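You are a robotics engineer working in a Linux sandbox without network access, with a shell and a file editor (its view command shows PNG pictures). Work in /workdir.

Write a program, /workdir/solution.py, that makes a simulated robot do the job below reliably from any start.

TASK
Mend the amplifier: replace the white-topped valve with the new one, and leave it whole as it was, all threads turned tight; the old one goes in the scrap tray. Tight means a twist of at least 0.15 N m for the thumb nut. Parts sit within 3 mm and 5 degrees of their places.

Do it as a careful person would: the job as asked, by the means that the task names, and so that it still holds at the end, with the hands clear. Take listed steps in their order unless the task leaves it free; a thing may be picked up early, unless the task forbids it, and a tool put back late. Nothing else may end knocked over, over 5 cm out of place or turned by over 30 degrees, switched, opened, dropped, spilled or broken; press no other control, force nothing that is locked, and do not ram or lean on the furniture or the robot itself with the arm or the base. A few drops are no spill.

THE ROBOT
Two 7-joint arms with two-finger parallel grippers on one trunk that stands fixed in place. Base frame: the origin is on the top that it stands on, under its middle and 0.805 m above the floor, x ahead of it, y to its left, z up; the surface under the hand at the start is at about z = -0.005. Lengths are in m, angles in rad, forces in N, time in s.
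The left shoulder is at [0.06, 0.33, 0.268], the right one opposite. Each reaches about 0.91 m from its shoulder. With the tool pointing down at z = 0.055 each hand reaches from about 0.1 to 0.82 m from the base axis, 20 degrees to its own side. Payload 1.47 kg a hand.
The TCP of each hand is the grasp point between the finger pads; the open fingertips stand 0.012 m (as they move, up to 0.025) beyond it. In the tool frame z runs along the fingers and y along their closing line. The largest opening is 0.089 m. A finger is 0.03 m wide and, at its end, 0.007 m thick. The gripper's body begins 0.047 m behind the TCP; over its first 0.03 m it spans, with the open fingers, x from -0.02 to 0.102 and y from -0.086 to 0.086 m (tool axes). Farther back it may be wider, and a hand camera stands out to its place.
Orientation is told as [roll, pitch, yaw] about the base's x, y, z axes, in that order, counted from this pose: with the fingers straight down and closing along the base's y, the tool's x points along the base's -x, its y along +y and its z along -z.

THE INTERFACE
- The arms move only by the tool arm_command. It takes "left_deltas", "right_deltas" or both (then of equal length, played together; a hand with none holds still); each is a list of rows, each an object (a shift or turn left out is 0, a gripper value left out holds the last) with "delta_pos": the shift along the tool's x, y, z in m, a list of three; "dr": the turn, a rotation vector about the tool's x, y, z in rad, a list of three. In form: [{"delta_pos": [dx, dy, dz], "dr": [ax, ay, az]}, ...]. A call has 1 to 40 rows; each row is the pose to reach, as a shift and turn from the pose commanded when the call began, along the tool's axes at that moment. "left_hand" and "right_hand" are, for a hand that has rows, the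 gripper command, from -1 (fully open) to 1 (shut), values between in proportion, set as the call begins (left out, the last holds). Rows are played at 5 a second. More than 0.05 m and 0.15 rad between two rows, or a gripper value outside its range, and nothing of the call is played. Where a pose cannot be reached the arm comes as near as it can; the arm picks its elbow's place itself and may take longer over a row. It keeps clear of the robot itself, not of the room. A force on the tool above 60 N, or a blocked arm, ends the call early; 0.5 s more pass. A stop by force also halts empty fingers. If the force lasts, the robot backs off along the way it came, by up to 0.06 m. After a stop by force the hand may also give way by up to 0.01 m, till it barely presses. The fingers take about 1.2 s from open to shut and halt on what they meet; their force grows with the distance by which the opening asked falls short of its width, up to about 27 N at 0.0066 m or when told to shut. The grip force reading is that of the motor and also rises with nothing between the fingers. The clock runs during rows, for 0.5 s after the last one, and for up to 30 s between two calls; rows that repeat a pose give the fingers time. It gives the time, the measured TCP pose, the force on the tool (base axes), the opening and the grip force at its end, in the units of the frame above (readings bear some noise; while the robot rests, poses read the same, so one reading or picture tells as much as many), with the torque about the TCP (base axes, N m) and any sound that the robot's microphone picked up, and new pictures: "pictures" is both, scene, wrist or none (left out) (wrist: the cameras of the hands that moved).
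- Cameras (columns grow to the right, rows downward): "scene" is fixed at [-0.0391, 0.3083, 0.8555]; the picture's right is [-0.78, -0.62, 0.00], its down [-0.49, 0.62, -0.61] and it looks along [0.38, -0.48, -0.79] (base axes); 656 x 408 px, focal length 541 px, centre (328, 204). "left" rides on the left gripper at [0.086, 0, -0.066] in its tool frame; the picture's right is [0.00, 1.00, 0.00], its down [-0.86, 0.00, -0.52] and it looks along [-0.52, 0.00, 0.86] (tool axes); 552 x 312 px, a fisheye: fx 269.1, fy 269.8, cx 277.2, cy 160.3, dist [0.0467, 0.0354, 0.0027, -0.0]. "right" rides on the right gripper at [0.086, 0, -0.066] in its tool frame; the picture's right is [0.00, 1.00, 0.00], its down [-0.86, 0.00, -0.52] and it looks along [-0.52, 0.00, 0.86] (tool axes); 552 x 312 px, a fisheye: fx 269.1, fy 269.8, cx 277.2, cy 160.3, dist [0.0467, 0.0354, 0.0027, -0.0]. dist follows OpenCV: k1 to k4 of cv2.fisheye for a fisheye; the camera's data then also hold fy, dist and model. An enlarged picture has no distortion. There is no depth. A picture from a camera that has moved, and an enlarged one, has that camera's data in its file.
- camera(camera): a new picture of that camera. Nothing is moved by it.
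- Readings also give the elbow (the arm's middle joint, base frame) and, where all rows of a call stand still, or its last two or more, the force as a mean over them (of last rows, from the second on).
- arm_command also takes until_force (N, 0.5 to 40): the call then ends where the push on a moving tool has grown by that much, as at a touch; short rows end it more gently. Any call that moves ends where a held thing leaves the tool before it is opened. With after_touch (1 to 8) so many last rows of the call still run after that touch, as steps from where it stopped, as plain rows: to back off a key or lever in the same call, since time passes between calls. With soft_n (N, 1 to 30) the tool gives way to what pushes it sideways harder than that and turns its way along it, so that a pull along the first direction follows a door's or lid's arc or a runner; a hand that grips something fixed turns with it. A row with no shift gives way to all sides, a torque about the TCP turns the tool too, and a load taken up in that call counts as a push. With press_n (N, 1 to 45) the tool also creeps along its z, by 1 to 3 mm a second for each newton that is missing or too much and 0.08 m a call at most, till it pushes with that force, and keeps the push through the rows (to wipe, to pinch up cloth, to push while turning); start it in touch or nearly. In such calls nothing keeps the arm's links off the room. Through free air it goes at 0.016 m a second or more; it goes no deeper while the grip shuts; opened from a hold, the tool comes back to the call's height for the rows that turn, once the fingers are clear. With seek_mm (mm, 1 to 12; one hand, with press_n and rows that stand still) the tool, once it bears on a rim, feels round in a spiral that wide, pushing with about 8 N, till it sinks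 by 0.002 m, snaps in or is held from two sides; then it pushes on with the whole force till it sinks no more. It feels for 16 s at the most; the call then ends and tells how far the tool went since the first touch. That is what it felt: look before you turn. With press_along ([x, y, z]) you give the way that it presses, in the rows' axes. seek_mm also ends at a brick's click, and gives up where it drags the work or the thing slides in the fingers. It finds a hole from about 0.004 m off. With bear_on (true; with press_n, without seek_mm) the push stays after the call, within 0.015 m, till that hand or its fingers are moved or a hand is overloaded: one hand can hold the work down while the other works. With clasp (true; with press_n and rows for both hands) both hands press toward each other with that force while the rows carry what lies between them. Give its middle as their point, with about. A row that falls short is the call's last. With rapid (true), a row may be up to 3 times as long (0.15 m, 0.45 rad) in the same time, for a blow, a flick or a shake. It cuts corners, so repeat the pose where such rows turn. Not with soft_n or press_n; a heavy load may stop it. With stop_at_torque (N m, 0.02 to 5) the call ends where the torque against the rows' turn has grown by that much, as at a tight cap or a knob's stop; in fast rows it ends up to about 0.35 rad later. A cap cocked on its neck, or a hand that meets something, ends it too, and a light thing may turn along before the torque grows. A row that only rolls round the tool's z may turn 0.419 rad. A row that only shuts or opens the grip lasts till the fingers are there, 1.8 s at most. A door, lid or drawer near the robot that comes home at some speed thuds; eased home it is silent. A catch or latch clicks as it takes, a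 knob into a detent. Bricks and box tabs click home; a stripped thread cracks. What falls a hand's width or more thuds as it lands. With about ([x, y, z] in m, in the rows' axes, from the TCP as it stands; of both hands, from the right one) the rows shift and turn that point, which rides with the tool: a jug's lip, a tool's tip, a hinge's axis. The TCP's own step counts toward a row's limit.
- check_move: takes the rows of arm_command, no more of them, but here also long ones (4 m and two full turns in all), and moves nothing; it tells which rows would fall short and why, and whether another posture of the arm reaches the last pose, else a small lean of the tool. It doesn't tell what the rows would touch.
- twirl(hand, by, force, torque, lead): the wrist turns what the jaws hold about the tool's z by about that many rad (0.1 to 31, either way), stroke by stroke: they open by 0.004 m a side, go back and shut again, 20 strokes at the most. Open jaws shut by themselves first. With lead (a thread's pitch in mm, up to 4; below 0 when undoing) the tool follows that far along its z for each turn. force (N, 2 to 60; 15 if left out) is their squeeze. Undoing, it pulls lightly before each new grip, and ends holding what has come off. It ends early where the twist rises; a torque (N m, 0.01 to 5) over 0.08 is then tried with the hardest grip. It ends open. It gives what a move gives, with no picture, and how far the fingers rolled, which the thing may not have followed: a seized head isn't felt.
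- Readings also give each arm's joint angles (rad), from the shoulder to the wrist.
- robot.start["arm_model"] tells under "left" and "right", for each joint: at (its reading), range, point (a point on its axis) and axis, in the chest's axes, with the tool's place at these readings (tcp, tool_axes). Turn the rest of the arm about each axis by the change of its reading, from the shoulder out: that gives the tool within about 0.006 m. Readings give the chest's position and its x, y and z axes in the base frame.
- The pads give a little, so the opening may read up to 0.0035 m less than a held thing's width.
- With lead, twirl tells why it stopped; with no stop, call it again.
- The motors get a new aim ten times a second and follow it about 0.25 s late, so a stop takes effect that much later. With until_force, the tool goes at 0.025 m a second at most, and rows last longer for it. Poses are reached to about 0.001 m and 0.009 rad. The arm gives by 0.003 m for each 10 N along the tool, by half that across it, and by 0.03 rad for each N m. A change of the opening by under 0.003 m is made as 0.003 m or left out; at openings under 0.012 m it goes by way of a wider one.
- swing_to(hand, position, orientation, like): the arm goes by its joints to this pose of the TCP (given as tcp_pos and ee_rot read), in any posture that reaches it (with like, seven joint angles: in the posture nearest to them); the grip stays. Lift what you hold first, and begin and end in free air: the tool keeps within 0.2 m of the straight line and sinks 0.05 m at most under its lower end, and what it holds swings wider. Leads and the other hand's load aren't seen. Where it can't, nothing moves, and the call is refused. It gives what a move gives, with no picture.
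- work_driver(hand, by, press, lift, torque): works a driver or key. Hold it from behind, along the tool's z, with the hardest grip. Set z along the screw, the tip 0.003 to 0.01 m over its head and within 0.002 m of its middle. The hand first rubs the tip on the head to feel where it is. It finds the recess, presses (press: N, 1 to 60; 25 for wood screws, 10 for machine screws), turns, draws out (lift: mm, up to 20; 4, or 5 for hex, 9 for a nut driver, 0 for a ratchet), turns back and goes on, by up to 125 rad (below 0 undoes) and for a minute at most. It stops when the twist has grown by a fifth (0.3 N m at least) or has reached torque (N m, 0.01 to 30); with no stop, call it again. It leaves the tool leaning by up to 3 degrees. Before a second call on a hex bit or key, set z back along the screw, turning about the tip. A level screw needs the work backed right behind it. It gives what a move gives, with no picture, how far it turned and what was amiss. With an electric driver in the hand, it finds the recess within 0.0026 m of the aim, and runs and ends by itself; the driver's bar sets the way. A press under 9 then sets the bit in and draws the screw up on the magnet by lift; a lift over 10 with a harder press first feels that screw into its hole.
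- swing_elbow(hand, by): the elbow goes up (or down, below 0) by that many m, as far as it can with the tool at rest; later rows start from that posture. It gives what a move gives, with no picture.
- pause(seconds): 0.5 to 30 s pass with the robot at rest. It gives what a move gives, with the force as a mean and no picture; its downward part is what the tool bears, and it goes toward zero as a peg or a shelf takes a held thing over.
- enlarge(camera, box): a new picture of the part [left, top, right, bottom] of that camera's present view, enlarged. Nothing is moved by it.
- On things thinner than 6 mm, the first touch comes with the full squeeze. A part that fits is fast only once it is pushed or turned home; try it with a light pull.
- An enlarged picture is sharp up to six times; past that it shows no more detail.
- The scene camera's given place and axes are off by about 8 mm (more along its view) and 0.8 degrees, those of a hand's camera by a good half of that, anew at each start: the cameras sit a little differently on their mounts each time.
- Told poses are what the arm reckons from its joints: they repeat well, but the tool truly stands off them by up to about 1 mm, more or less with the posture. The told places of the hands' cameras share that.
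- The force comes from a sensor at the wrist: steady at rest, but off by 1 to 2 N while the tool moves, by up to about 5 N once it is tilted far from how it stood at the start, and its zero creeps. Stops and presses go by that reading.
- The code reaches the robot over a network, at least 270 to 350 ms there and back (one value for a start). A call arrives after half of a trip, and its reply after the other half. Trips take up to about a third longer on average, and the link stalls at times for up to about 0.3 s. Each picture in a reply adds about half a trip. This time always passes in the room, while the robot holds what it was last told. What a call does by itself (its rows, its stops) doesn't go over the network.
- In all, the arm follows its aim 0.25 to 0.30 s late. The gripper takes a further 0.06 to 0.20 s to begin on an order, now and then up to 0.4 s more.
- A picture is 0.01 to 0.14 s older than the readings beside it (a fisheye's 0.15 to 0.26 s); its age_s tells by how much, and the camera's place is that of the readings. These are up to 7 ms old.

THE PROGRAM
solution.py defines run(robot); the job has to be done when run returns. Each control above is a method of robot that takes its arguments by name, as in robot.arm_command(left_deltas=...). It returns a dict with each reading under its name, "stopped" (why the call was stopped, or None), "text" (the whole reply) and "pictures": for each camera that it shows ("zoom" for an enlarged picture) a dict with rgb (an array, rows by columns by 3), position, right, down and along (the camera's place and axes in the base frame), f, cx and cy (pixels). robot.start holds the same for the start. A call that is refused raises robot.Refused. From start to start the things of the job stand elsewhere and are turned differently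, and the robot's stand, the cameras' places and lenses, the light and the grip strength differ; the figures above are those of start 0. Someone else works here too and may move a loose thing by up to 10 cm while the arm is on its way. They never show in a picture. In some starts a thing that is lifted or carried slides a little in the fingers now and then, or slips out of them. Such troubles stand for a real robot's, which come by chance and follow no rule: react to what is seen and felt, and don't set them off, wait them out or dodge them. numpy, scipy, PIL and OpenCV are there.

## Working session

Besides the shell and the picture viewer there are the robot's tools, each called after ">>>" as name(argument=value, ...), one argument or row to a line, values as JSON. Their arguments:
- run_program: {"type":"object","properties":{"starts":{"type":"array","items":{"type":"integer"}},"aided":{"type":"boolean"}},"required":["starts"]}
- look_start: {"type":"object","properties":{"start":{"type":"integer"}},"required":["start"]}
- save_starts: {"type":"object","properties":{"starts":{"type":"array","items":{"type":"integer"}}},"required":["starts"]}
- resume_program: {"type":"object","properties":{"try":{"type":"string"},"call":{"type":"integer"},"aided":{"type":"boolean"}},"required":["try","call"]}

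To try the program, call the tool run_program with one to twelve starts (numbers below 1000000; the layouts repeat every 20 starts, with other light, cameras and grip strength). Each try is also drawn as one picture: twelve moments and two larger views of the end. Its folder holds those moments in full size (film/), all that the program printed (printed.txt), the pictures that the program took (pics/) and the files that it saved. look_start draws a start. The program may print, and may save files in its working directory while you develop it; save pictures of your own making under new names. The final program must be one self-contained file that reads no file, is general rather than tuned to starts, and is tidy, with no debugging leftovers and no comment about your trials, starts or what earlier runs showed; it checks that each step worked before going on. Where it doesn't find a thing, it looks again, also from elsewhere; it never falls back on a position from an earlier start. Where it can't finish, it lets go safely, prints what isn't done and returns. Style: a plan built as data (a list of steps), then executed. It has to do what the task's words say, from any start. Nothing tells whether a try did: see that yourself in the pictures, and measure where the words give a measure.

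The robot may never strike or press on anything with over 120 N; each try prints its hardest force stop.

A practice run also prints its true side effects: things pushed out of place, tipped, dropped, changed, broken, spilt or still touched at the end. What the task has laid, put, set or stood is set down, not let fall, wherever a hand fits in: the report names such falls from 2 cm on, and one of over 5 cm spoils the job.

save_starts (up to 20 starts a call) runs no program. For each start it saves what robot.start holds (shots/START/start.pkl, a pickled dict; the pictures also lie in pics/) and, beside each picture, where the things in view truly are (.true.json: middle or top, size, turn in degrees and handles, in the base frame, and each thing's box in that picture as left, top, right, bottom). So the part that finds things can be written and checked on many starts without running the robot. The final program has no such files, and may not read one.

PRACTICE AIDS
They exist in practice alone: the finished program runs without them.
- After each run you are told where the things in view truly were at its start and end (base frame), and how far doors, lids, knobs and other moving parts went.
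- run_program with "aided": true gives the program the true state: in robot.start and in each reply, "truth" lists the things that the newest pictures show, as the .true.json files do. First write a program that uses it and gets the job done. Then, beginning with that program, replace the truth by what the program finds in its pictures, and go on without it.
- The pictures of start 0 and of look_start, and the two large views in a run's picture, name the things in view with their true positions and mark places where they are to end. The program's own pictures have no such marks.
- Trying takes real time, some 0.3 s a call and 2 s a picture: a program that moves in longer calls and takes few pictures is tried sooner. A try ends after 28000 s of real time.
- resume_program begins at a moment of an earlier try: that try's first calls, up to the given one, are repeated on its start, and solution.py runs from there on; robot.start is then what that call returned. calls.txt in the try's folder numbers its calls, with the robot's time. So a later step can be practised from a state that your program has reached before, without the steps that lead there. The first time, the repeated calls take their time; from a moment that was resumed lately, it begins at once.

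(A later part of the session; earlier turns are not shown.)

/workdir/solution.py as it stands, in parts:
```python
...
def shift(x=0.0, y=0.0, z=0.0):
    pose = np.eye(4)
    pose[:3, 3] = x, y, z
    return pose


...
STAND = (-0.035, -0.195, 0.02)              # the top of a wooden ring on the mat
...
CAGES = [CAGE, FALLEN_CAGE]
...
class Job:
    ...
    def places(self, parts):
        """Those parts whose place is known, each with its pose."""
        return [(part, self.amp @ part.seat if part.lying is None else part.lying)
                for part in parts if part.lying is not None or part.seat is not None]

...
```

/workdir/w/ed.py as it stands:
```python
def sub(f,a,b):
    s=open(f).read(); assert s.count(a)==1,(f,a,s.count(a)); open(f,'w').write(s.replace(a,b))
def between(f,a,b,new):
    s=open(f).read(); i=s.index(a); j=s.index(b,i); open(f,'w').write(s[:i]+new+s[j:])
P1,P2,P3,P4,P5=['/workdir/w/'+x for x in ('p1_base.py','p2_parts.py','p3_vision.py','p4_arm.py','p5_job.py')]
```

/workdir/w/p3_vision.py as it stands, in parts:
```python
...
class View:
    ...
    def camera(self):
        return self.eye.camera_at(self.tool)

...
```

```bash
cd /workdir && python3 w/build.py final=1 && python3 w/lint.py; awk 'length>110 {print FILENAME":"FNR": "$0}' solution.py; grep -n "note(\|overlay\|track(\|checkpoint\|truth" solution.py
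```

```text
1554 lines
unused def run
undefined []
longest 113 over110 1
solution.py:975:             taken = [self.amp @ shift(*STAND)] * (usual not in CAGES) + [pose for _, pose in self.places(others)]
```

```bash
cd /workdir/w && python3 - <<'E'
from ed import *
sub(P5,'''            taken = [self.amp @ shift(*STAND)] * (usual not in CAGES) + [pose for _, pose in self.places(others)]
''','''            taken = [pose for _, pose in self.places(others)]
            taken += [] if usual in CAGES else [self.amp @ shift(*STAND)]
''')
E
cd .. && python3 w/build.py final=1 && python3 w/lint.py && cp solution.py w/final_b.py && mkdir -p w/bak5 && cp w/p?_*.py w/bak5/
```

```text
1555 lines
unused def run
undefined []
longest 110 over110 0
```

>>> run_program(
  starts=[350,351,352,353,354,356,357,358,359,360,361,362],
)

```text
start 350: the program ran to its end; ended at 1326 s after 626 calls; force stops 0; side effects: none; picture: runs/046_start350/film.png
truly, at the start (base frame, m): valve cage middle [0.341, 0.165, 0.092], turned -89.0 degrees; preamp valve middle [0.34, 0.209, 0.075], turned -89.0 degrees; mains valve middle [0.341, 0.121, 0.08], turned -89.0 degrees; new valve middle [0.253, 0.064, 0.014], turned 84.0 degrees; thumb nut middle [0.339, 0.247, 0.144], turned -89.0 degrees; thumb nut middle [0.342, 0.083, 0.144], turned -89.0 degrees; white-topped valve middle [0.341, 0.165, 0.082], turned -89.0 degrees; scrap tray top [0.303, -0.125, 0.007], turned -111.0 degrees; fret file middle [0.58, 0.089, 0.482], turned -96.0 degrees; amplifier leaflet middle [0.607, 0.038, 0.138], turned -89.0 degrees; scrap tray middle [0.303, -0.125, 0.016], turned -111.0 degrees; punch stand middle [0.671, -0.197, 0.5], turned 82.0 degrees; amplifier middle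 [0.371, 0.165, 0.076], turned -89.0 degrees; amplifier board middle [0.326, 0.154, 0.009], turned -89.0 degrees; open wax tin middle [0.443, -0.274, 0.004], turned -89.0 degrees; felt polishing block middle [0.283, -0.276, 0.012], turned -89.0 degrees
truly, at the end (base frame, m): valve cage middle [0.341, 0.164, 0.092], turned -89.0 degrees; preamp valve middle [0.34, 0.208, 0.075], turned -89.0 degrees; mains valve middle [0.341, 0.12, 0.08], turned -89.0 degrees; new valve middle [0.34, 0.164, 0.082], turned -150.0 degrees; thumb nut middle [0.339, 0.246, 0.144], turned 157.0 degrees; thumb nut middle [0.342, 0.082, 0.144], turned 79.0 degrees; white-topped valve middle [0.3, -0.124, 0.017], turned 149.0 degrees; scrap tray top [0.303, -0.125, 0.007], turned -111.0 degrees; fret file middle [0.58, 0.089, 0.482], turned -96.0 degrees; amplifier middle [0.371, 0.165, 0.076], turned -89.0 degrees; amplifier board middle [0.326, 0.154, 0.009], turned -89.0 degrees; bench tuner switch middle [0.543, 0.443, 0.039], turned to -0.0 degrees (shut 0.0, open 50.0)
truly, parts that move: bench tuner switch turns from 0 (shut) to 50 (open) degrees: -0 at the start, -0 to -0 on the way, -0 at the end; battery tester test button slides from 0 (shut) to 4 (open) mm: -0 at the start, -0 to -0 on the way, -0 at the end; height gauge switch turns from 0 (shut) to 50 (open) degrees: -0 at the start, -0 to -0 on the way, -0 at the end; height gauge slider slides from 0 (shut) to 58 (open) mm: 0 at the start, 0 to 0 on the way, 0 at the end
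Setback while trying to set the left nut on: what was held slipped out
The amplifier is mended and the old valve is in the scrap tray.

start 351: the program ran to its end; ended at 1410 s after 645 calls; force stops 0; side effects: none; picture: runs/046_start351/film.png
truly, at the start (base frame, m): valve cage middle [0.298, 0.076, 0.09], turned -86.0 degrees; preamp valve middle [0.295, 0.12, 0.074], turned -86.0 degrees; new valve middle [0.181, -0.097, 0.012], turned 10.0 degrees; thumb nut middle [0.292, 0.158, 0.143], turned -52.0 degrees; thumb nut middle [0.305, -0.006, 0.144], turned 60.0 degrees; white-topped valve middle [0.298, 0.076, 0.081], turned -86.0 degrees; scrap tray top [0.294, -0.208, 0.006], turned 165.0 degrees; guitar slide middle [0.554, 0.217, 0.503], turned -86.0 degrees; guitar slide middle [0.542, 0.337, 0.503], turned -83.0 degrees; fret rubber middle [0.554, -0.205, 0.488], turned -94.0 degrees; fret file middle [0.557, 0.025, 0.48], turned -92.0 degrees; guitar slide middle [0.614, 0.222, 0.503], turned -87.0 degrees; guitar slide middle [0.608, 0.28, 0.503], turned -85.0 degrees; guitar slide middle [0.54, 0.396, 0.503], turned -87.0 degrees; rosewood fingerboard blank middle [0.634, 0.049, 0.479], turned -83.0 degrees; guitar slide middle [0.534, 0.456, 0.503], turned -87.0 degrees
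truly, at the end (base frame, m): valve cage middle [0.298, 0.076, 0.09], turned -85.0 degrees; preamp valve middle [0.295, 0.12, 0.074], turned -86.0 degrees; new valve middle [0.299, 0.076, 0.081], turned -147.0 degrees; thumb nut middle [0.293, 0.158, 0.142], turned 75.0 degrees; thumb nut middle [0.305, -0.006, 0.142], turned -137.0 degrees; white-topped valve middle [0.297, -0.205, 0.016], turned 145.0 degrees; scrap tray top [0.294, -0.208, 0.006], turned 165.0 degrees; guitar slide middle [0.55, 0.275, 0.503], turned -83.0 degrees; guitar slide middle [0.554, 0.217, 0.503], turned -86.0 degrees; guitar slide middle [0.542, 0.337, 0.503], turned -83.0 degrees; guitar slide middle [0.54, 0.396, 0.503], turned -87.0 degrees; fret file middle [0.557, 0.025, 0.48], turned -92.0 degrees; guitar slide middle [0.608, 0.28, 0.503], turned -85.0 degrees; guitar slide middle [0.534, 0.456, 0.503], turned -87.0 degrees; guitar slide middle [0.614, 0.222, 0.503], turned -87.0 degrees; guitar slide middle [0.604, 0.341, 0.503], turned -87.0 degrees
truly, parts that move: bench tuner switch turns from 0 (shut) to 50 (open) degrees: -0 at the start, -0 to -0 on the way, -0 at the end; cloths drawer slides from 0 (shut) to 336 (open) mm: 31.4 at the start, 31.4 to 31.4 on the way, 31.4 at the end; battery tester test button slides from 0 (shut) to 4 (open) mm: -0 at the start, -0 to -0 on the way, -0 at the end; height gauge switch turns from 0 (shut) to 50 (open) degrees: -0 at the start, -0 to -0 on the way, -0 at the end; height gauge slider slides from 0 (shut) to 58 (open) mm: 0 at the start, 0 to 0 on the way, 0 at the end
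Setback while trying to put the cage on: the cage caught
The amplifier is mended and the old valve is in the scrap tray.

start 352: the program ran to its end; ended at 1365 s after 601 calls; force stops 0; side effects: none; picture: runs/046_start352/film.png
truly, at the start (base frame, m): valve cage middle [0.333, 0.122, 0.094], turned -96.0 degrees; preamp valve middle [0.338, 0.165, 0.078], turned -96.0 degrees; mains valve middle [0.328, 0.078, 0.083], turned -96.0 degrees; new valve middle [0.249, 0.052, 0.016], turned -47.0 degrees; thumb nut middle [0.342, 0.203, 0.146], turned -96.0 degrees; thumb nut middle [0.324, 0.04, 0.146], turned -96.0 degrees; white-topped valve middle [0.333, 0.122, 0.085], turned -96.0 degrees; scrap tray top [0.315, -0.183, 0.01], turned -96.0 degrees; punch stand middle [0.631, -0.288, 0.503], turned 84.0 degrees; guitar slide middle [0.611, 0.213, 0.507], turned -97.0 degrees; guitar slide middle [0.676, 0.264, 0.507], turned -96.0 degrees; amplifier leaflet middle [0.58, -0.014, 0.14], turned -91.0 degrees; amplifier middle [0.363, 0.118, 0.078], turned -96.0 degrees; amplifier board middle [0.317, 0.113, 0.011], turned -96.0 degrees
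truly, at the end (base frame, m): valve cage middle [0.334, 0.122, 0.094], turned -96.0 degrees; new valve middle [0.333, 0.122, 0.085], turned -157.0 degrees; thumb nut middle [0.342, 0.203, 0.146], turned 59.0 degrees; thumb nut middle [0.324, 0.04, 0.146], turned 66.0 degrees; white-topped valve middle [0.318, -0.18, 0.02], turned 164.0 degrees; scrap tray top [0.316, -0.183, 0.01], turned -96.0 degrees; amplifier middle [0.363, 0.119, 0.078], turned -96.0 degrees; amplifier board middle [0.318, 0.113, 0.011], turned -96.0 degrees; bench tuner switch middle [0.569, 0.372, 0.042], turned to -0.0 degrees (shut 0.0, open 50.0)
truly, parts that move: bench tuner switch turns from 0 (shut) to 50 (open) degrees: -0 at the start, -0 to -0 on the way, -0 at the end; battery tester test button slides from 0 (shut) to 4 (open) mm: -0 at the start, -0 to -0 on the way, -0 at the end; height gauge switch turns from 0 (shut) to 50 (open) degrees: -0 at the start, -0 to -0 on the way, -0 at the end; height gauge slider slides from 0 (shut) to 58 (open) mm: 0 at the start, 0 to 0 on the way, 0 at the end
The amplifier is mended and the old valve is in the scrap tray.

start 353: the program ran to its end; ended at 1355 s after 610 calls; force stops 0; side effects: none; picture: runs/046_start353/film.png
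truly, at the start (base frame, m): valve cage middle [0.288, 0.131, 0.093], turned -97.0 degrees; preamp valve middle [0.293, 0.175, 0.077], turned -97.0 degrees; mains valve middle [0.283, 0.088, 0.081], turned -97.0 degrees; new valve middle [0.267, -0.042, 0.015], turned 43.0 degrees; thumb nut middle [0.298, 0.213, 0.145], turned -97.0 degrees; thumb nut middle [0.279, 0.05, 0.146], turned 16.0 degrees; white-topped valve middle [0.288, 0.131, 0.084], turned -97.0 degrees; scrap tray top [0.239, -0.147, 0.009], turned -142.0 degrees; fret file middle [0.53, 0.076, 0.483], turned -98.0 degrees; guitar slide middle [0.566, 0.221, 0.506], turned -97.0 degrees; guitar slide middle [0.573, 0.278, 0.506], turned -94.0 degrees; guitar slide middle [0.578, 0.34, 0.506], turned -94.0 degrees; punch stand middle [0.565, -0.251, 0.502], turned 76.0 degrees; guitar slide middle [0.639, 0.332, 0.506], turned -98.0 degrees; amplifier middle [0.318, 0.128, 0.077], turned -97.0 degrees; amplifier leaflet middle [0.532, -0.041, 0.139], turned -100.0 degrees
truly, at the end (base frame, m): valve cage middle [0.289, 0.131, 0.093], turned -97.0 degrees; preamp valve middle [0.294, 0.175, 0.077], turned -97.0 degrees; mains valve middle [0.283, 0.088, 0.081], turned -97.0 degrees; new valve middle [0.289, 0.132, 0.084], turned 173.0 degrees; thumb nut middle [0.298, 0.213, 0.145], turned 63.0 degrees; thumb nut middle [0.279, 0.05, 0.145], turned 28.0 degrees; white-topped valve middle [0.239, -0.144, 0.019], turned 178.0 degrees; scrap tray top [0.239, -0.147, 0.009], turned -142.0 degrees; fret file middle [0.53, 0.076, 0.483], turned -98.0 degrees; amplifier middle [0.318, 0.128, 0.077], turned -97.0 degrees; amplifier board middle [0.273, 0.123, 0.01], turned -97.0 degrees; bench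 tuner switch middle [0.526, 0.381, 0.04], turned to -0.0 degrees (shut 0.0, open 50.0)
truly, parts that move: bench tuner switch turns from 0 (shut) to 50 (open) degrees: -0 at the start, -0 to -0 on the way, -0 at the end; battery tester test button slides from 0 (shut) to 4 (open) mm: -0 at the start, -0 to -0 on the way, -0 at the end; height gauge switch turns from 0 (shut) to 50 (open) degrees: -0 at the start, -0 to -0 on the way, -0 at the end; height gauge slider slides from 0 (shut) to 58 (open) mm: 0 at the start, 0 to 0 on the way, 0 at the end
The amplifier is mended and the old valve is in the scrap tray.

start 354: the program ran to its end; ended at 1420 s after 664 calls; force stops 0; side effects: none; picture: runs/046_start354/film.png
truly, at the start (base frame, m): valve cage middle [0.321, 0.053, 0.091], turned -86.0 degrees; new valve middle [0.22, 0.052, 0.013], turned 37.0 degrees; thumb nut middle [0.315, 0.135, 0.143], turned -86.0 degrees; thumb nut middle [0.327, -0.029, 0.143], turned -86.0 degrees; scrap tray top [0.296, -0.24, 0.006], turned -135.0 degrees; amplifier middle [0.351, 0.055, 0.075], turned -86.0 degrees; amplifier board middle [0.307, 0.042, 0.008], turned -86.0 degrees; bench tuner switch middle [0.507, 0.342, 0.038], turned to -0.0 degrees (shut 0.0, open 50.0); scrap tray middle [0.296, -0.24, 0.015], turned -135.0 degrees; amplifier leaflet middle [0.602, -0.039, 0.137], turned -88.0 degrees
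truly, at the end (base frame, m): valve cage middle [0.322, 0.053, 0.091], turned -86.0 degrees; new valve middle [0.321, 0.053, 0.081], turned -147.0 degrees; thumb nut middle [0.315, 0.135, 0.143], turned -173.0 degrees; thumb nut middle [0.327, -0.029, 0.143], turned -125.0 degrees; white-topped valve middle [0.296, -0.242, 0.017], turned -36.0 degrees; scrap tray top [0.297, -0.24, 0.006], turned -135.0 degrees; amplifier middle [0.351, 0.055, 0.075], turned -86.0 degrees; bench tuner switch middle [0.507, 0.342, 0.038], turned to -0.0 degrees (shut 0.0, open 50.0); amplifier board middle [0.307, 0.042, 0.008], turned -86.0 degrees; felt polishing block middle [0.288, -0.391, 0.011], turned -86.0 degrees
truly, parts that move: bench tuner switch turns from 0 (shut) to 50 (open) degrees: -0 at the start, -0 to -0 on the way, -0 at the end; battery tester test button slides from 0 (shut) to 4 (open) mm: -0 at the start, -0 to -0 on the way, -0 at the end; height gauge switch turns from 0 (shut) to 50 (open) degrees: -0 at the start, -0 to -0 on the way, -0 at the end; height gauge slider slides from 0 (shut) to 58 (open) mm: 0 at the start, 0 to 0 on the way, 0 at the end
Setback while trying to put the bar on: what was held slipped out
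The amplifier is mended and the old valve is in the scrap tray.

start 356: the program ran to its end; ended at 1270 s after 584 calls; force stops 0; side effects: none; picture: runs/046_start356/film.png
truly, at the start (base frame, m): valve cage middle [0.317, 0.074, 0.092], turned -86.0 degrees; new valve middle [0.193, 0.008, 0.014], turned -21.0 degrees; thumb nut middle [0.312, 0.156, 0.144], turned -86.0 degrees; thumb nut middle [0.322, -0.008, 0.145], turned -95.0 degrees; scrap tray top [0.341, -0.196, 0.007], turned 146.0 degrees; guitar slide middle [0.575, 0.211, 0.504], turned -87.0 degrees; amplifier middle [0.347, 0.076, 0.076], turned -86.0 degrees; amplifier board middle [0.303, 0.063, 0.009], turned -86.0 degrees; amplifier leaflet middle [0.583, 0.004, 0.138], turned -90.0 degrees; bench tuner switch middle [0.507, 0.362, 0.039], turned to -0.0 degrees (shut 0.0, open 50.0); scrap tray middle [0.341, -0.196, 0.016], turned 146.0 degrees
truly, at the end (base frame, m): valve cage middle [0.317, 0.073, 0.092], turned -86.0 degrees; new valve middle [0.317, 0.074, 0.082], turned -147.0 degrees; thumb nut middle [0.312, 0.156, 0.144], turned -167.0 degrees; thumb nut middle [0.323, -0.008, 0.144], turned -40.0 degrees; white-topped valve middle [0.343, -0.198, 0.017], turned -14.0 degrees; scrap tray top [0.341, -0.196, 0.007], turned 146.0 degrees; amplifier middle [0.347, 0.076, 0.076], turned -86.0 degrees; bench tuner switch middle [0.507, 0.362, 0.039], turned to -0.0 degrees (shut 0.0, open 50.0); amplifier board middle [0.303, 0.063, 0.009], turned -86.0 degrees; felt polishing block middle [0.279, -0.369, 0.012], turned -86.0 degrees
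truly, parts that move: bench tuner switch turns from 0 (shut) to 50 (open) degrees: -0 at the start, -0 to -0 on the way, -0 at the end; battery tester test button slides from 0 (shut) to 4 (open) mm: -0 at the start, -0 to -0 on the way, -0 at the end; height gauge switch turns from 0 (shut) to 50 (open) degrees: -0 at the start, -0 to -0 on the way, -0 at the end; height gauge slider slides from 0 (shut) to 58 (open) mm: 0 at the start, 0 to 0 on the way, 0 at the end
The amplifier is mended and the old valve is in the scrap tray.

start 357: the program ran to its end; ended at 1356 s after 623 calls; force stops 0; side effects: none; picture: runs/046_start357/film.png
truly, at the start (base frame, m): valve cage middle [0.324, 0.173, 0.097], turned -92.0 degrees; new valve middle [0.19, -0.043, 0.019], turned 78.0 degrees; thumb nut middle [0.327, 0.255, 0.151], turned 121.0 degrees; thumb nut middle [0.321, 0.091, 0.15], turned 166.0 degrees; scrap tray top [0.364, -0.059, 0.013], turned -76.0 degrees; amplifier leaflet middle [0.598, 0.047, 0.143], turned -96.0 degrees; amplifier middle [0.354, 0.171, 0.081], turned -92.0 degrees; scrap tray middle [0.364, -0.059, 0.021], turned -76.0 degrees; amplifier board middle [0.309, 0.163, 0.014], turned -92.0 degrees; open wax tin middle [0.401, -0.271, 0.01], turned -92.0 degrees
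truly, at the end (base frame, m): valve cage middle [0.323, 0.173, 0.097], turned -92.0 degrees; new valve middle [0.323, 0.173, 0.088], turned 177.0 degrees; thumb nut middle [0.327, 0.254, 0.149], turned 109.0 degrees; thumb nut middle [0.321, 0.09, 0.149], turned 67.0 degrees; white-topped valve middle [0.363, -0.057, 0.023], turned 163.0 degrees; scrap tray top [0.364, -0.059, 0.013], turned -76.0 degrees; amplifier middle [0.354, 0.171, 0.081], turned -92.0 degrees; amplifier board middle [0.309, 0.163, 0.014], turned -92.0 degrees; amplifier leaflet middle [0.598, 0.047, 0.143], turned -96.0 degrees; bench tuner switch middle [0.542, 0.439, 0.044], turned to -0.0 degrees (shut 0.0, open 50.0)
truly, parts that move: bench tuner switch turns from 0 (shut) to 50 (open) degrees: -0 at the start, -0 to -0 on the way, -0 at the end; battery tester test button slides from 0 (shut) to 4 (open) mm: -0 at the start, -0 to -0 on the way, -0 at the end; cloths drawer slides from 0 (shut) to 336 (open) mm: 38.6 at the start, 38.6 to 38.6 on the way, 38.6 at the end; height gauge switch turns from 0 (shut) to 50 (open) degrees: -0 at the start, -0 to -0 on the way, -0 at the end; height gauge slider slides from 0 (shut) to 58 (open) mm: 0 at the start, 0 to 0 on the way, 0 at the end
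Setback while trying to take the cage off: what was held slipped out
The amplifier is mended and the old valve is in the scrap tray.

start 358: the program ran to its end; ended at 1397 s after 651 calls; force stops 0; side effects: none; picture: runs/046_start358/film.png
truly, at the start (base frame, m): 
truly, at the end (base frame, m): 
truly, parts that move: bench tuner switch turns from 0 (shut) to 50 (open) degrees: -0 at the start, -0 to -0 on the way, -0 at the end; battery tester test button slides from 0 (shut) to 4 (open) mm: -0 at the start, -0 to -0 on the way, -0 at the end; height gauge switch turns from 0 (shut) to 50 (open) degrees: -0 at the start, -0 to -0 on the way, -0 at the end; strings drawer slides from 0 (shut) to 336 (open) mm: 0 at the start, 0 to 0 on the way, 0 at the end; height gauge slider slides from 0 (shut) to 58 (open) mm: 0 at the start, 0 to 0 on the way, 0 at the end
Setback while trying to undo the right nut: what was held slipped out
Setback while trying to undo the right nut: what was held slipped out
The amplifier is mended and the old valve is in the scrap tray.

start 359: the program ran to its end; ended at 1405 s after 664 calls; force stops 1, the hardest at 136 N; side effects: none; picture: runs/046_start359/film.png
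truly, at the start (base frame, m): valve cage middle [0.294, 0.05, 0.088], turned -86.0 degrees; new valve middle [0.233, -0.035, 0.01], turned -25.0 degrees; thumb nut middle [0.288, 0.131, 0.141], turned -111.0 degrees; thumb nut middle [0.3, -0.032, 0.141], turned 57.0 degrees; white-topped valve middle [0.294, 0.05, 0.078], turned -86.0 degrees; scrap tray top [0.323, -0.21, 0.003], turned -67.0 degrees; fret file middle [0.549, 0.044, 0.478], turned -85.0 degrees; guitar slide middle [0.55, 0.19, 0.5], turned -86.0 degrees; guitar slide middle [0.546, 0.247, 0.5], turned -84.0 degrees; guitar slide middle [0.539, 0.309, 0.5], turned -83.0 degrees; guitar slide middle [0.605, 0.252, 0.5], turned -86.0 degrees; rosewood fingerboard blank middle [0.631, 0.012, 0.476], turned -85.0 degrees; amplifier leaflet middle [0.569, -0.057, 0.134], turned -87.0 degrees; amplifier middle [0.323, 0.052, 0.072], turned -86.0 degrees; scrap tray middle [0.323, -0.21, 0.012], turned -67.0 degrees; bench tuner switch middle [0.48, 0.339, 0.035], turned to -0.0 degrees (shut 0.0, open 50.0)
truly, at the end (base frame, m): valve cage middle [0.295, 0.048, 0.088], turned -86.0 degrees; new valve middle [0.294, 0.049, 0.078], turned -147.0 degrees; thumb nut middle [0.288, 0.131, 0.14], turned -77.0 degrees; thumb nut middle [0.3, -0.033, 0.14], turned 103.0 degrees; white-topped valve middle [0.321, -0.211, 0.014], turned -28.0 degrees; scrap tray top [0.323, -0.21, 0.003], turned -67.0 degrees; guitar slide middle [0.546, 0.247, 0.5], turned -84.0 degrees; guitar slide middle [0.539, 0.309, 0.5], turned -83.0 degrees; guitar slide middle [0.55, 0.19, 0.5], turned -86.0 degrees; fret file middle [0.549, 0.044, 0.478], turned -85.0 degrees; guitar slide middle [0.605, 0.252, 0.5], turned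 -86.0 degrees; amplifier middle [0.324, 0.051, 0.072], turned -86.0 degrees; bench tuner switch middle [0.48, 0.339, 0.035], turned to -0.0 degrees (shut 0.0, open 50.0); amplifier board middle [0.28, 0.038, 0.005], turned -86.0 degrees; rosewood fingerboard blank middle [0.631, 0.012, 0.476], turned -85.0 degrees; felt polishing block middle [0.261, -0.394, 0.008], turned -86.0 degrees
truly, parts that move: bench tuner switch turns from 0 (shut) to 50 (open) degrees: -0 at the start, -0 to -0 on the way, -0 at the end; battery tester test button slides from 0 (shut) to 4 (open) mm: -0 at the start, -0 to -0 on the way, -0 at the end; height gauge switch turns from 0 (shut) to 50 (open) degrees: -0 at the start, -0 to -0 on the way, -0 at the end; height gauge slider slides from 0 (shut) to 58 (open) mm: 0 at the start, 0 to 0 on the way, 0 at the end
Setback while trying to lay the new valve ready: something is in the way of the new valve
The amplifier is mended and the old valve is in the scrap tray.

start 360: the program ran to its end; ended at 1308 s after 616 calls; force stops 0; side effects: none; picture: runs/046_start360/film.png
truly, at the start (base frame, m): valve cage middle [0.309, 0.062, 0.092], turned -90.0 degrees; new valve middle [0.182, 0.006, 0.014], turned -75.0 degrees; thumb nut middle [0.309, 0.144, 0.145], turned 70.0 degrees; thumb nut middle [0.308, -0.02, 0.144], turned -90.0 degrees; scrap tray top [0.266, -0.227, 0.008], turned 77.0 degrees; fret file middle [0.563, 0.024, 0.482], turned -83.0 degrees; fret rubber middle [0.556, -0.268, 0.487], turned -99.0 degrees; amplifier middle [0.339, 0.062, 0.076], turned -90.0 degrees; amplifier leaflet middle [0.543, -0.048, 0.138], turned -94.0 degrees; rosewood fingerboard blank middle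 [0.642, -0.008, 0.481], turned -86.0 degrees; scrap tray middle [0.266, -0.227, 0.016], turned 77.0 degrees; punch stand middle [0.647, -0.276, 0.501], turned 92.0 degrees; amplifier board middle [0.293, 0.052, 0.009], turned -90.0 degrees; bushing drift middle [0.645, -0.216, 0.548], turned 92.0 degrees; pin punch middle [0.646, -0.256, 0.548], turned 92.0 degrees; centre punch middle [0.648, -0.296, 0.548], turned 92.0 degrees
truly, at the end (base frame, m): valve cage middle [0.31, 0.062, 0.092], turned -90.0 degrees; new valve middle [0.309, 0.062, 0.083], turned 179.0 degrees; thumb nut middle [0.31, 0.144, 0.144], turned 93.0 degrees; thumb nut middle [0.309, -0.02, 0.144], turned -135.0 degrees; white-topped valve middle [0.265, -0.228, 0.018], turned -23.0 degrees; scrap tray top [0.266, -0.227, 0.008], turned 77.0 degrees; fret file middle [0.563, 0.024, 0.482], turned -83.0 degrees; amplifier middle [0.339, 0.062, 0.076], turned -90.0 degrees; bench tuner switch middle [0.518, 0.336, 0.039], turned to -0.0 degrees (shut 0.0, open 50.0); amplifier board middle [0.294, 0.052, 0.009], turned -90.0 degrees; felt polishing block middle [0.241, -0.378, 0.013], turned -90.0 degrees; fret rubber middle [0.556, -0.268, 0.487], turned -99.0 degrees; rosewood fingerboard blank middle [0.642, -0.008, 0.481], turned -86.0 degrees
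truly, parts that move: bench tuner switch turns from 0 (shut) to 50 (open) degrees: -0 at the start, -0 to -0 on the way, -0 at the end; battery tester test button slides from 0 (shut) to 4 (open) mm: -0 at the start, -0 to -0 on the way, -0 at the end; cloths drawer slides from 0 (shut) to 336 (open) mm: 50.4 at the start, 50.4 to 50.4 on the way, 50.4 at the end; height gauge switch turns from 0 (shut) to 50 (open) degrees: -0 at the start, -0 to -0 on the way, -0 at the end; strings drawer slides from 0 (shut) to 336 (open) mm: 29.3 at the start, 29.3 to 29.3 on the way, 29.3 at the end; height gauge slider slides from 0 (shut) to 58 (open) mm: 0 at the start, 0 to 0 on the way, 0 at the end
The amplifier is mended and the old valve is in the scrap tray.

start 361: the program ran to its end; ended at 550 s after 323 calls; force stops 0; side effects: none; picture: runs/046_start361/film.png
truly, at the start (base frame, m): valve cage middle [0.335, 0.024, 0.093], turned -96.0 degrees; preamp valve middle [0.34, 0.068, 0.077], turned -96.0 degrees; mains valve middle [0.33, -0.02, 0.081], turned -96.0 degrees; new valve middle [0.298, -0.14, 0.015], turned 52.0 degrees; thumb nut middle [0.344, 0.105, 0.145], turned -96.0 degrees; thumb nut middle [0.326, -0.058, 0.145], turned -96.0 degrees; white-topped valve middle [0.335, 0.024, 0.084], turned -96.0 degrees; scrap tray top [0.316, -0.281, 0.008], turned -96.0 degrees; amplifier middle [0.365, 0.02, 0.077], turned -96.0 degrees; amplifier leaflet middle [0.55, -0.135, 0.139], turned -103.0 degrees; amplifier board middle [0.319, 0.016, 0.01], turned -96.0 degrees; scrap tray middle [0.316, -0.281, 0.017], turned -96.0 degrees; open wax tin middle [0.38, -0.424, 0.005], turned -96.0 degrees; bench tuner switch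 middle [0.572, 0.274, 0.04], turned to -0.0 degrees (shut 0.0, open 50.0); felt polishing block middle [0.221, -0.406, 0.013], turned -96.0 degrees; polishing cloth middle [0.548, -0.43, -0.001], its own corners [[0.498, -0.365, -0.004], [0.495, -0.372, -0.002], [0.499, -0.372, 0.0], [0.507, -0.368, 0.0]], 28% lying open
truly, at the end (base frame, m): valve cage middle [0.335, 0.024, 0.093], turned -96.0 degrees; preamp valve middle [0.34, 0.068, 0.077], turned -96.0 degrees; mains valve middle [0.33, -0.02, 0.081], turned -96.0 degrees; new valve middle [0.298, -0.14, 0.015], turned 52.0 degrees; thumb nut middle [0.453, 0.272, 0.011], turned -132.0 degrees; thumb nut middle [0.325, 0.001, 0.147], turned 24.0 degrees; white-topped valve middle [0.335, 0.024, 0.084], turned -96.0 degrees; scrap tray top [0.316, -0.281, 0.008], turned -96.0 degrees; amplifier middle [0.365, 0.021, 0.077], turned -96.0 degrees; felt polishing block middle [0.221, -0.406, 0.013], turned -96.0 degrees; bench tuner switch middle [0.572, 0.274, 0.04], turned to -0.0 degrees (shut 0.0, open 50.0); amplifier board middle [0.319, 0.016, 0.01], turned -96.0 degrees; open wax tin middle [0.38, -0.424, 0.005], turned -96.0 degrees
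truly, parts that move: bench tuner switch turns from 0 (shut) to 50 (open) degrees: -0 at the start, -0 to -0 on the way, -0 at the end; battery tester test button slides from 0 (shut) to 4 (open) mm: -0 at the start, -0 to -0 on the way, -0 at the end; height gauge switch turns from 0 (shut) to 50 (open) degrees: -0 at the start, -0 to -0 on the way, -0 at the end; height gauge slider slides from 0 (shut) to 58 (open) mm: 0 at the start, 0 to 0 on the way, 0 at the end
Setback while trying to undo the right nut: what was held slipped out
Setback while trying to undo the right nut: the right nut is not to be seen
Setback while trying to undo the right nut: the right nut is not to be seen
Setback while trying to undo the right nut: the right nut is not to be seen
Setback while trying to undo the right nut: the right nut is not to be seen
Not done: undo the right nut; take the cage off; take the bar off; find the white-topped valve; pull the old valve; put the old valve in the scrap tray; lay the new valve ready; plug the new valve in; put the bar on; put the cage on; set the right nut on; tighten the right nut; set the left nut on; tighten the left nut; see that the old valve is still in the tray; take the hands clear

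start 362: the program ran to its end; ended at 1390 s after 652 calls; force stops 0; side effects: none; picture: runs/046_start362/film.png
truly, at the start (base frame, m): valve cage middle [0.299, 0.121, 0.092], turned -92.0 degrees; new valve middle [0.318, -0.04, 0.014], turned 82.0 degrees; thumb nut middle [0.302, 0.203, 0.144], turned -92.0 degrees; thumb nut middle [0.297, 0.04, 0.145], turned 117.0 degrees; scrap tray top [0.234, -0.164, 0.008], turned -94.0 degrees; amplifier middle [0.329, 0.121, 0.076], turned -92.0 degrees; bench tuner switch middle [0.514, 0.391, 0.039], turned to -0.0 degrees (shut 0.0, open 50.0); amplifier leaflet middle [0.528, 0.008, 0.138], turned -96.0 degrees; amplifier board middle [0.284, 0.112, 0.009], turned -92.0 degrees; scrap tray middle [0.234, -0.164, 0.016], turned -94.0 degrees; battery tester test button middle [0.541, 0.537, 0.036], slid to -0.0 (shut 0.0, open 0.004)
truly, at the end (base frame, m): valve cage middle [0.3, 0.121, 0.092], turned -92.0 degrees; new valve middle [0.3, 0.121, 0.083], turned -152.0 degrees; thumb nut middle [0.302, 0.203, 0.144], turned 61.0 degrees; thumb nut middle [0.298, 0.039, 0.144], turned 133.0 degrees; white-topped valve middle [0.234, -0.16, 0.018], turned 166.0 degrees; scrap tray top [0.234, -0.164, 0.008], turned -94.0 degrees; amplifier middle [0.33, 0.121, 0.076], turned -91.0 degrees; amplifier board middle [0.285, 0.112, 0.009], turned -92.0 degrees; bench tuner switch middle [0.514, 0.391, 0.039], turned to -0.0 degrees (shut 0.0, open 50.0); amplifier leaflet middle [0.528, 0.008, 0.138], turned -96.0 degrees
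truly, parts that move: bench tuner switch turns from 0 (shut) to 50 (open) degrees: -0 at the start, -0 to -0 on the way, -0 at the end; battery tester test button slides from 0 (shut) to 4 (open) mm: -0 at the start, -0 to -0 on the way, -0 at the end; cloths drawer slides from 0 (shut) to 336 (open) mm: 34.8 at the start, 34.8 to 34.8 on the way, 34.8 at the end; height gauge switch turns from 0 (shut) to 50 (open) degrees: -0 at the start, -0 to -0 on the way, -0 at the end; strings drawer slides from 0 (shut) to 336 (open) mm: 0 at the start, 0 to 0 on the way, 0 at the end; height gauge slider slides from 0 (shut) to 58 (open) mm: 0 at the start, 0 to 0 on the way, 0 at the end
Setback while trying to put the bar on: the fingers did not get hold of the bar
The amplifier is mended and the old valve is in the scrap tray.
```

```bash
cd /workdir && ls runs/046_start359; head -3 runs/046_start359/calls.txt | cut -c1-300; grep -n -i "stop\|force" runs/046_start359/calls.txt | grep -v "until_force" | cut -c1-260 | head; cat runs/046_start359/printed.txt; ls runs/046_start361/pics | wc -l; sed -n 105,135p runs/046_start361/calls.txt | cut -c1-200
```

```text
calls.txt
film
film.png
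pics
printed.txt
solution.py
1 1.9 s arm_command
2 3.3 s pause
3 7.1 s arm_command
Setback while trying to lay the new valve ready: something is in the way of the new valve
The amplifier is mended and the old valve is in the scrap tray.
294
105 242.1 s arm_command
106 243.4 s arm_command
107 247.7 s arm_command
108 252.2 s arm_command
109 253.4 s arm_command
110 254.7 s arm_command
111 259.0 s arm_command
112 263.3 s arm_command
113 264.5 s arm_command
114 265.9 s arm_command
115 270.1 s arm_command
116 274.6 s arm_command
117 275.9 s arm_command
118 277.2 s arm_command
119 281.5 s arm_command
120 285.8 s arm_command
121 287.1 s arm_command
122 288.4 s arm_command
123 292.6 s arm_command
124 297.7 s arm_command
125 299.1 s arm_command
126 300.4 s arm_command
127 304.5 s arm_command
128 308.8 s arm_command
129 310.1 s arm_command
130 311.4 s arm_command
131 315.9 s arm_command
132 320.4 s arm_command
133 321.7 s arm_command
134 323.7 s arm_command
135 326.2 s arm_command
```

```bash
cd /workdir && cut -d' ' -f4- runs/046_start359/calls.txt | sort | uniq -c | sort -rn | head; awk '$1>=180 && $1<=345 {printf "%s:%s:%s ", $1,$2,substr($4,1,3)}' runs/046_start359/calls.txt; echo; ls runs/046_start359/pics | grep png | head -70 | tr '\n' ' '; ls runs/046_start359/film
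```

```text
    484 arm_command
    131 enlarge
     24 pause
     16 check_move
      9 swing_to
180:402.6:arm 181:403.0:enl 182:403.7:enl 183:404.4:enl 184:406.9:arm 185:410.8:arm 186:412.5:arm 187:413.8:arm 188:415.1:arm 189:416.3:arm 190:417.6:arm 191:418.9:arm 192:420.1:arm 193:421.4:arm 194:423.0:arm 195:425.7:arm 196:428.6:arm 197:429.0:che 198:432.4:arm 199:436.7:arm 200:438.1:pau 201:438.4:enl 202:441.8:enl 203:442.3:enl 204:443.8:arm 205:447.6:arm 206:449.0:arm 207:450.5:arm 208:455.2:arm 209:456.2:swi 210:458.9:arm 211:459.2:enl 212:459.9:enl 213:460.6:enl 214:463.8:arm 215:464.3:enl 216:464.8:enl 217:465.3:enl 218:468.8:arm 219:469.2:enl 220:469.7:enl 221:473.7:arm 222:474.1:enl 223:474.6:enl 224:479.1:arm 225:480.2:swi 226:482.0:arm 227:482.3:enl 228:483.0:enl 229:488.6:arm 230:497.1:arm 231:498.2:swi 232:500.1:arm 233:502.4:arm 234:503.7:pau 235:509.2:arm 236:512.4:arm 237:514.9:arm 238:516.0:arm 239:519.5:arm 240:521.1:arm 241:522.4:arm 242:523.6:arm 243:525.0:arm 244:526.6:arm 245:530.9:arm 246:533.1:arm 247:535.2:arm 248:536.6:pau 249:544.9:arm 250:545.4:che 251:551.2:arm 252:556.5:arm 253:557.8:pau 254:558.2:enl 255:560.0:arm 256:563.9:arm 257:565.3:arm 258:566.8:arm 259:571.4:arm 260:571.8:enl 261:572.9:enl 262:574.7:enl 263:579.3:arm 264:579.7:enl 265:581.0:enl 266:582.6:enl 267:583.7:che 268:586.7:arm 269:590.4:arm 270:591.8:pau 271:592.2:enl 272:594.0:arm 273:595.5:arm 274:597.9:arm 275:600.4:arm 276:601.6:arm 277:603.1:arm 278:605.1:arm 279:605.5:che 280:610.2:arm 281:613.3:arm 282:614.6:pau 283:614.9:enl 284:623.4:arm 285:624.9:arm 286:626.3:arm 287:629.0:arm 288:629.4:enl 289:630.7:enl 290:632.4:enl 291:637.0:arm 292:637.4:enl 293:637.9:enl 294:638.5:enl 295:642.2:arm 296:642.5:enl 297:643.0:enl 298:647.2:arm 299:647.6:enl 300:648.1:enl 301:653.6:arm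 302:654.0:enl 303:655.3:enl 304:657.2:enl 305:658.3:che 306:661.1:arm 307:664.6:arm 308:665.9:pau 309:666.2:enl 310:668.1:arm 311:669.5:arm 312:672.0:arm 313:674.4:arm 314:675.6:arm 315:677.3:arm 316:679.1:arm 317:679.6:che 318:683.8:arm 319:688.1:arm 320:689.5:pau 321:689.8:enl 322:692.1:arm 323:694.5:arm 324:695.9:pau 325:703.2:arm 326:704.5:pau 327:705.0:che 328:706.9:arm 329:711.3:arm 330:712.7:pau 331:713.1:enl 332:715.3:arm 333:719.1:arm 334:720.6:arm 335:722.1:arm 336:722.5:enl 337:723.0:enl 338:728.3:arm 339:728.6:enl 340:729.1:enl 341:733.2:arm 342:733.6:enl 343:734.1:enl 344:735.7:che 345:739.6:arm 
000_left.png 000_right.png 000_scene.png 006_zoom.png 009_zoom.png 010_zoom.png 012_zoom.png 015_zoom.png 017_zoom.png 020_zoom.png 023_zoom.png 024_zoom.png 040_zoom.png 041_zoom.png 044_zoom.png 107_zoom.png 117_zoom.png 118_zoom.png 120_zoom.png 166_zoom.png 172_zoom.png 173_zoom.png 177_zoom.png 178_zoom.png 179_zoom.png 200_zoom.png 201_zoom.png 203_zoom.png 209_zoom.png 210_zoom.png 211_zoom.png 213_zoom.png 214_zoom.png 219_zoom.png 220_zoom.png 221_zoom.png 240_zoom.png 241_zoom.png 242_zoom.png 251_zoom.png 252_zoom.png 253_zoom.png 255_zoom.png 256_zoom.png 257_zoom.png 260_zoom.png 261_zoom.png 263_zoom.png 264_zoom.png 268_zoom.png 269_zoom.png 298_zoom.png 304_zoom.png 305_zoom.png 306_zoom.png 308_zoom.png 309_zoom.png 311_zoom.png 316_zoom.png 329_zoom.png 334_zoom.png 335_zoom.png 336_zoom.png 338_zoom.png 339_zoom.png 340_zoom.png 342_zoom.png 343_zoom.png 346_zoom.png 347_zoom.png 00_0s.png
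01_44s.png
02_89s.png
03_129s.png
04_223s.png
05_316s.png
06_497s.png
07_684s.png
08_845s.png
09_991s.png
10_1224s.png
11_1405s.png
```

View /workdir/runs/046_start359/film.png

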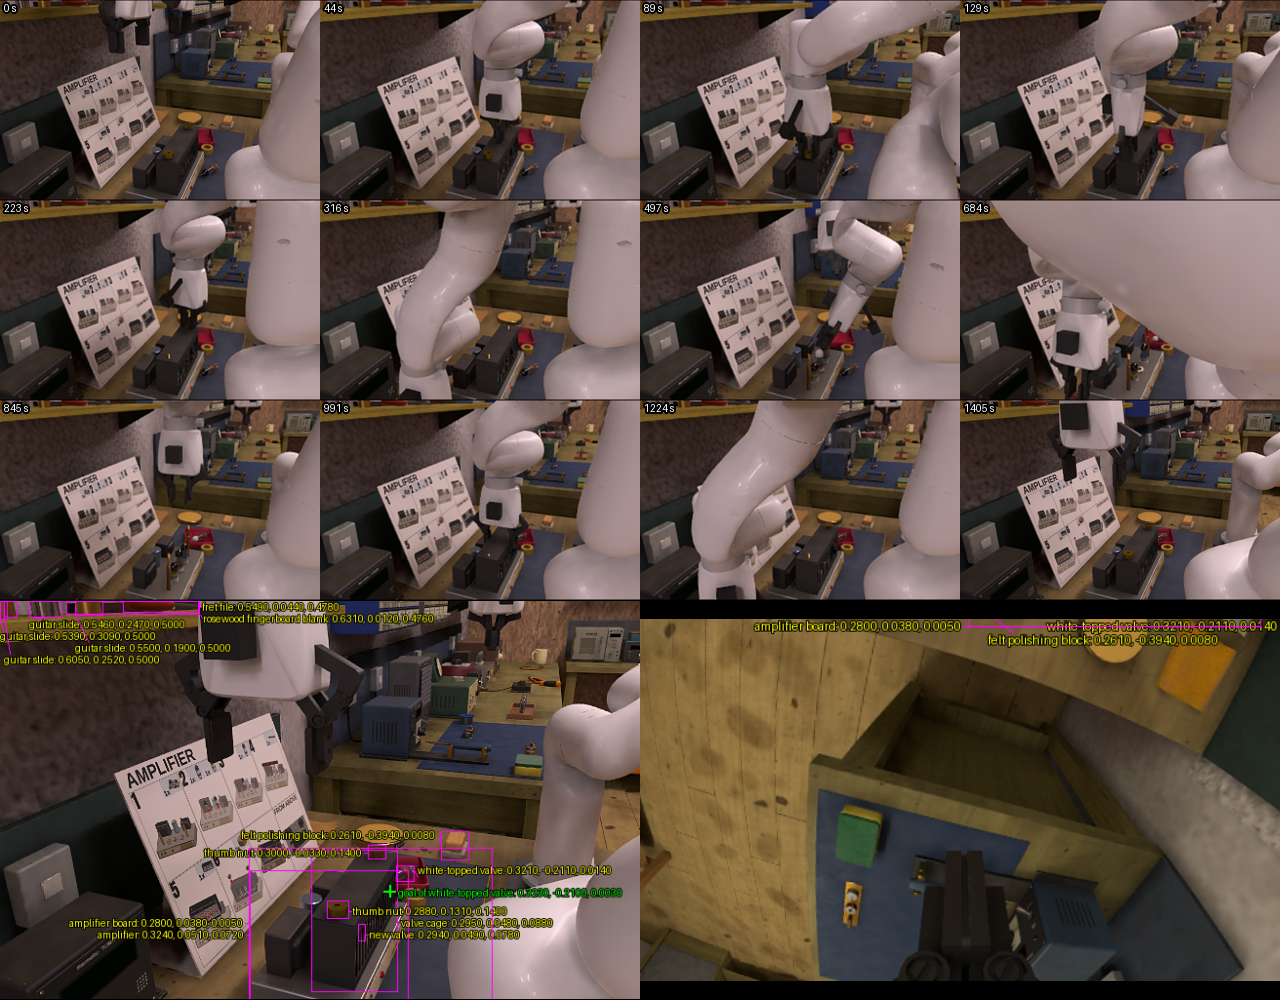

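```bash
cd /workdir && cat > solution.py <<'E'
def run(robot):
    print(robot.start['text'])
    robot.camera(camera='right'); robot.camera(camera='scene')
    robot.enlarge(camera='right', box=[180,130,380,260])
    raise SystemError('probe only')
E
cat w/stops.py; grep -l "bear_on" runs/*/notes.txt | wc -l; grep -h "bear_on" runs/*/notes.txt | grep -i "stopped" | sed -e 's/  */ /g' | cut -c1-520 | head
```

```text
import pickle, numpy as np,re,glob,sys
np.set_printoptions(precision=3, suppress=True, linewidth=200)
logs={}
for f in sorted(glob.glob(f'runs/{sys.argv[1]}*/log.pkl')):
    L=pickle.load(open(f,'rb'))
    if isinstance(L,list) and all(isinstance(e,tuple) and len(e)==3 for e in L): logs[f[5:-8]]=L
for f,L in logs.items():
    for i,(n,k,r) in enumerate(L):
        s=r.get('stopped') or ''
        if 'passed its limit' in s:
            side='right' if 'right hand' in s else 'left'
            print(f,r.get('n'),side,re.search(r'row \d+',s).group(0),re.search(r'at (\d+) N',s).group(1),{a:(np.round(b,2) if a=='press_along' else b) for a,b in k.items()},np.array(r[side+'_tcp_pos']),np.array(r[side+'_joint angles']).round(1))
print()
if len(sys.argv)>2:
  for f,L in logs.items():
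    for i,(n,k,r) in enumerate(L):
        if k.get('bear_on'):
            p=L[i-1][2]
            print(f,r.get('n'),k['press_n'],'STOP' if r['stopped'] else '    ',np.array(r['right_joint angles']).round(1),'F0',p.get('right_ft_force'),'F',r['right_ft_force'],'dz',round((r['right_tcp_pos'][2]-p['right_tcp_pos'][2])*1000,1))
74
[190 476.1] . r [0.2965 0.0214 0.0771] e [-0.3 -0.2 0.1] [-4. 0. -3.] w 0.0 F [0.2 0.3 1.1] T [-0.01 -0.04 0. ] q [-0.7 -0.1 1.7 2.6 1. 0.3 1.8] {'press_n': 18, 'press_along': [0.34383700856284716, -0.0018780574387826376, 0.9390274673526913], 'bear_on': True} ['stopped in row 6 (right hand): the force on the tool passed its limit at 60 N (the readings are from after the stop); the commanded pose is now the measured one']
[232 509.1] . r [ 0.3101 -0.0039 0.0758] e [4.1 1.4 0.4] [-14. 2. -9.] w 0.0051 F [-0.3 0. -0.1] T [ 0.02 -0.1 -0.02] q [-0.7 -0.1 1.6 2.6 0.9 0.4 1.6] {'press_n': 18, 'press_along': [0.3438370085628471, -0.0018780574387826654, 0.939027467352691], 'bear_on': True} ['stopped in row 3 (right hand): the force on the tool passed its limit at 96 N (the readings are from after the stop); the commanded pose is now the measured one']
[830 1645.3] . r [ 0.3023 -0.0546 0.0738] e [-0.1 0.2 -0.1] [-14. 3. -1.] w 0.0056 F [-1.8 -1.5 1.7] T [ 0.02 -0.19 -0.09] q [-0.2 -0.2 1. 2.7 1. 0.5 1.4] {'press_n': 18, 'press_along': [0.35040173632736465, 0.006556142957032135, 0.9365765532877145], 'bear_on': True} ['head pan, tilt: [-0.211, 1.103]', 'stopped in row 8 (right hand): the force on the tool passed its limit at 77 N (the readings are from after the stop); the commanded pose is now the measured one']
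[1568 3061.6] . r [ 0.3009 -0.0552 0.062 ] e [ 0. -1.4 -2.4] [ 3. -7. -1.] w 0.0 F [-3.4 -1.3 1.7] T [ 0.05 -0.17 -0.04] q [-0.1 -0.1 0.9 2.7 1. 0.4 1.4] {'press_n': 18, 'press_along': [0.3393785157555088, -0.00123442284618607, 0.9406490840073277], 'bear_on': True} ['head pan, tilt: [-0.211, 1.103]', 'stopped in row 3 (right hand): the force on the tool passed its limit at 84 N (the readings are from after the stop); the commanded pose is now the measured one']
```

>>> resume_program(
  try="046_start359",
  call=238,
)

```text
start 359: the program crashed; ended at 518 s after 3 calls; force stops 0; side effects: va amp is still touched; picture: runs/047_start359/film.png
truly, at the start (base frame, m): valve cage middle [0.294, 0.05, 0.088], turned -86.0 degrees; new valve middle [0.233, -0.035, 0.01], turned -25.0 degrees; thumb nut middle [0.288, 0.131, 0.141], turned -111.0 degrees; thumb nut middle [0.3, -0.032, 0.141], turned 57.0 degrees; white-topped valve middle [0.294, 0.05, 0.078], turned -86.0 degrees; scrap tray top [0.323, -0.21, 0.003], turned -67.0 degrees; fret file middle [0.549, 0.044, 0.478], turned -85.0 degrees; guitar slide middle [0.55, 0.19, 0.5], turned -86.0 degrees; guitar slide middle [0.546, 0.247, 0.5], turned -84.0 degrees; guitar slide middle [0.539, 0.309, 0.5], turned -83.0 degrees; guitar slide middle [0.605, 0.252, 0.5], turned -86.0 degrees; rosewood fingerboard blank middle [0.631, 0.012, 0.476], turned -85.0 degrees; amplifier leaflet middle [0.569, -0.057, 0.134], turned -87.0 degrees; amplifier middle [0.323, 0.052, 0.072], turned -86.0 degrees; scrap tray middle [0.323, -0.21, 0.012], turned -67.0 degrees; bench tuner switch middle [0.48, 0.339, 0.035], turned to -0.0 degrees (shut 0.0, open 50.0)
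truly, at the end (base frame, m): keeper bar middle [0.32, 0.393, 0.003], turned 4.0 degrees; valve cage middle [0.243, 0.617, 0.036], turned 4.0 degrees; preamp valve middle [0.291, 0.094, 0.071], turned -86.0 degrees; mains valve middle [0.297, 0.006, 0.076], turned -86.0 degrees; new valve middle [0.235, -0.036, 0.01], turned -25.0 degrees; thumb nut middle [0.364, 0.315, 0.006], turned -29.0 degrees; thumb nut middle [0.367, 0.275, 0.006], turned -99.0 degrees; white-topped valve middle [0.294, 0.05, 0.078], turned -86.0 degrees; scrap tray top [0.323, -0.21, 0.003], turned -67.0 degrees; amplifier board middle [0.279, 0.039, 0.005], turned -86.0 degrees; amplifier middle [0.324, 0.052, 0.072], turned -86.0 degrees; scrap tray middle [0.323, -0.21, 0.012], turned -67.0 degrees; amplifier leaflet middle [0.569, -0.057, 0.134], turned -87.0 degrees; felt polishing block middle [0.261, -0.394, 0.008], turned -86.0 degrees; open wax tin middle [0.42, -0.382, 0.0], turned -86.0 degrees; bench tuner switch middle [0.48, 0.339, 0.035], turned to -0.0 degrees (shut 0.0, open 50.0)
truly, parts that move: bench tuner switch turns from 0 (shut) to 50 (open) degrees: -0 at the start, -0 to -0 on the way, -0 at the end; battery tester test button slides from 0 (shut) to 4 (open) mm: -0 at the start, -0 to -0 on the way, -0 at the end; height gauge switch turns from 0 (shut) to 50 (open) degrees: -0 at the start, -0 to -0 on the way, -0 at the end; height gauge slider slides from 0 (shut) to 58 (open) mm: 0 at the start, 0 to 0 on the way, 0 at the end
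clock: 516.0
left_tcp_pos: [0.2785, 0.0458, 0.1511]
left_ee_rot: [0.0, -0.487, 0.321]
left_ft_force: [0.5, 0.0, -0.3]
left_mean force: [0.47, 0.03, -0.28]
left_ft_torque: [0.0, 0.05, 0.03]
left_width: 0.0307
left_grip_force: 0.1
left_joint angles: [1.089, -0.284, 0.065, 2.625, -0.639, 0.857, -1.23]
left_elbow: [0.0419, 0.3569, 0.5639]
right_tcp_pos: [0.2779, -0.0548, 0.0706]
right_ee_rot: [0.133, -0.36, 1.749]
right_ft_force: [-6.8, -3.2, 17.2]
right_mean force: [-6.91, -3.23, 17.15]
right_still pressing with: 18
right_ft_torque: [-0.25, -0.03, -0.11]
right_width: 0.0
right_grip_force: 22.7
right_joint angles: [-0.15, -0.157, 0.925, 2.683, 0.885, 0.661, 1.398]
right_elbow: [0.0519, -0.2861, 0.5618]
left joints allow a turn about the tool's z of: [1.92, -5.585]
chest position: [0.0002, -0.0002, 0.2678]
chest axes: [[1.0, 0.0, 0.0002], [0.0, 1.0, 0.0], [-0.0002, 0.0, 1.0]]
Traceback (most recent call last):
  File "solution.py", line 5, in run
    raise SystemError('probe only')
SystemError: probe only
```

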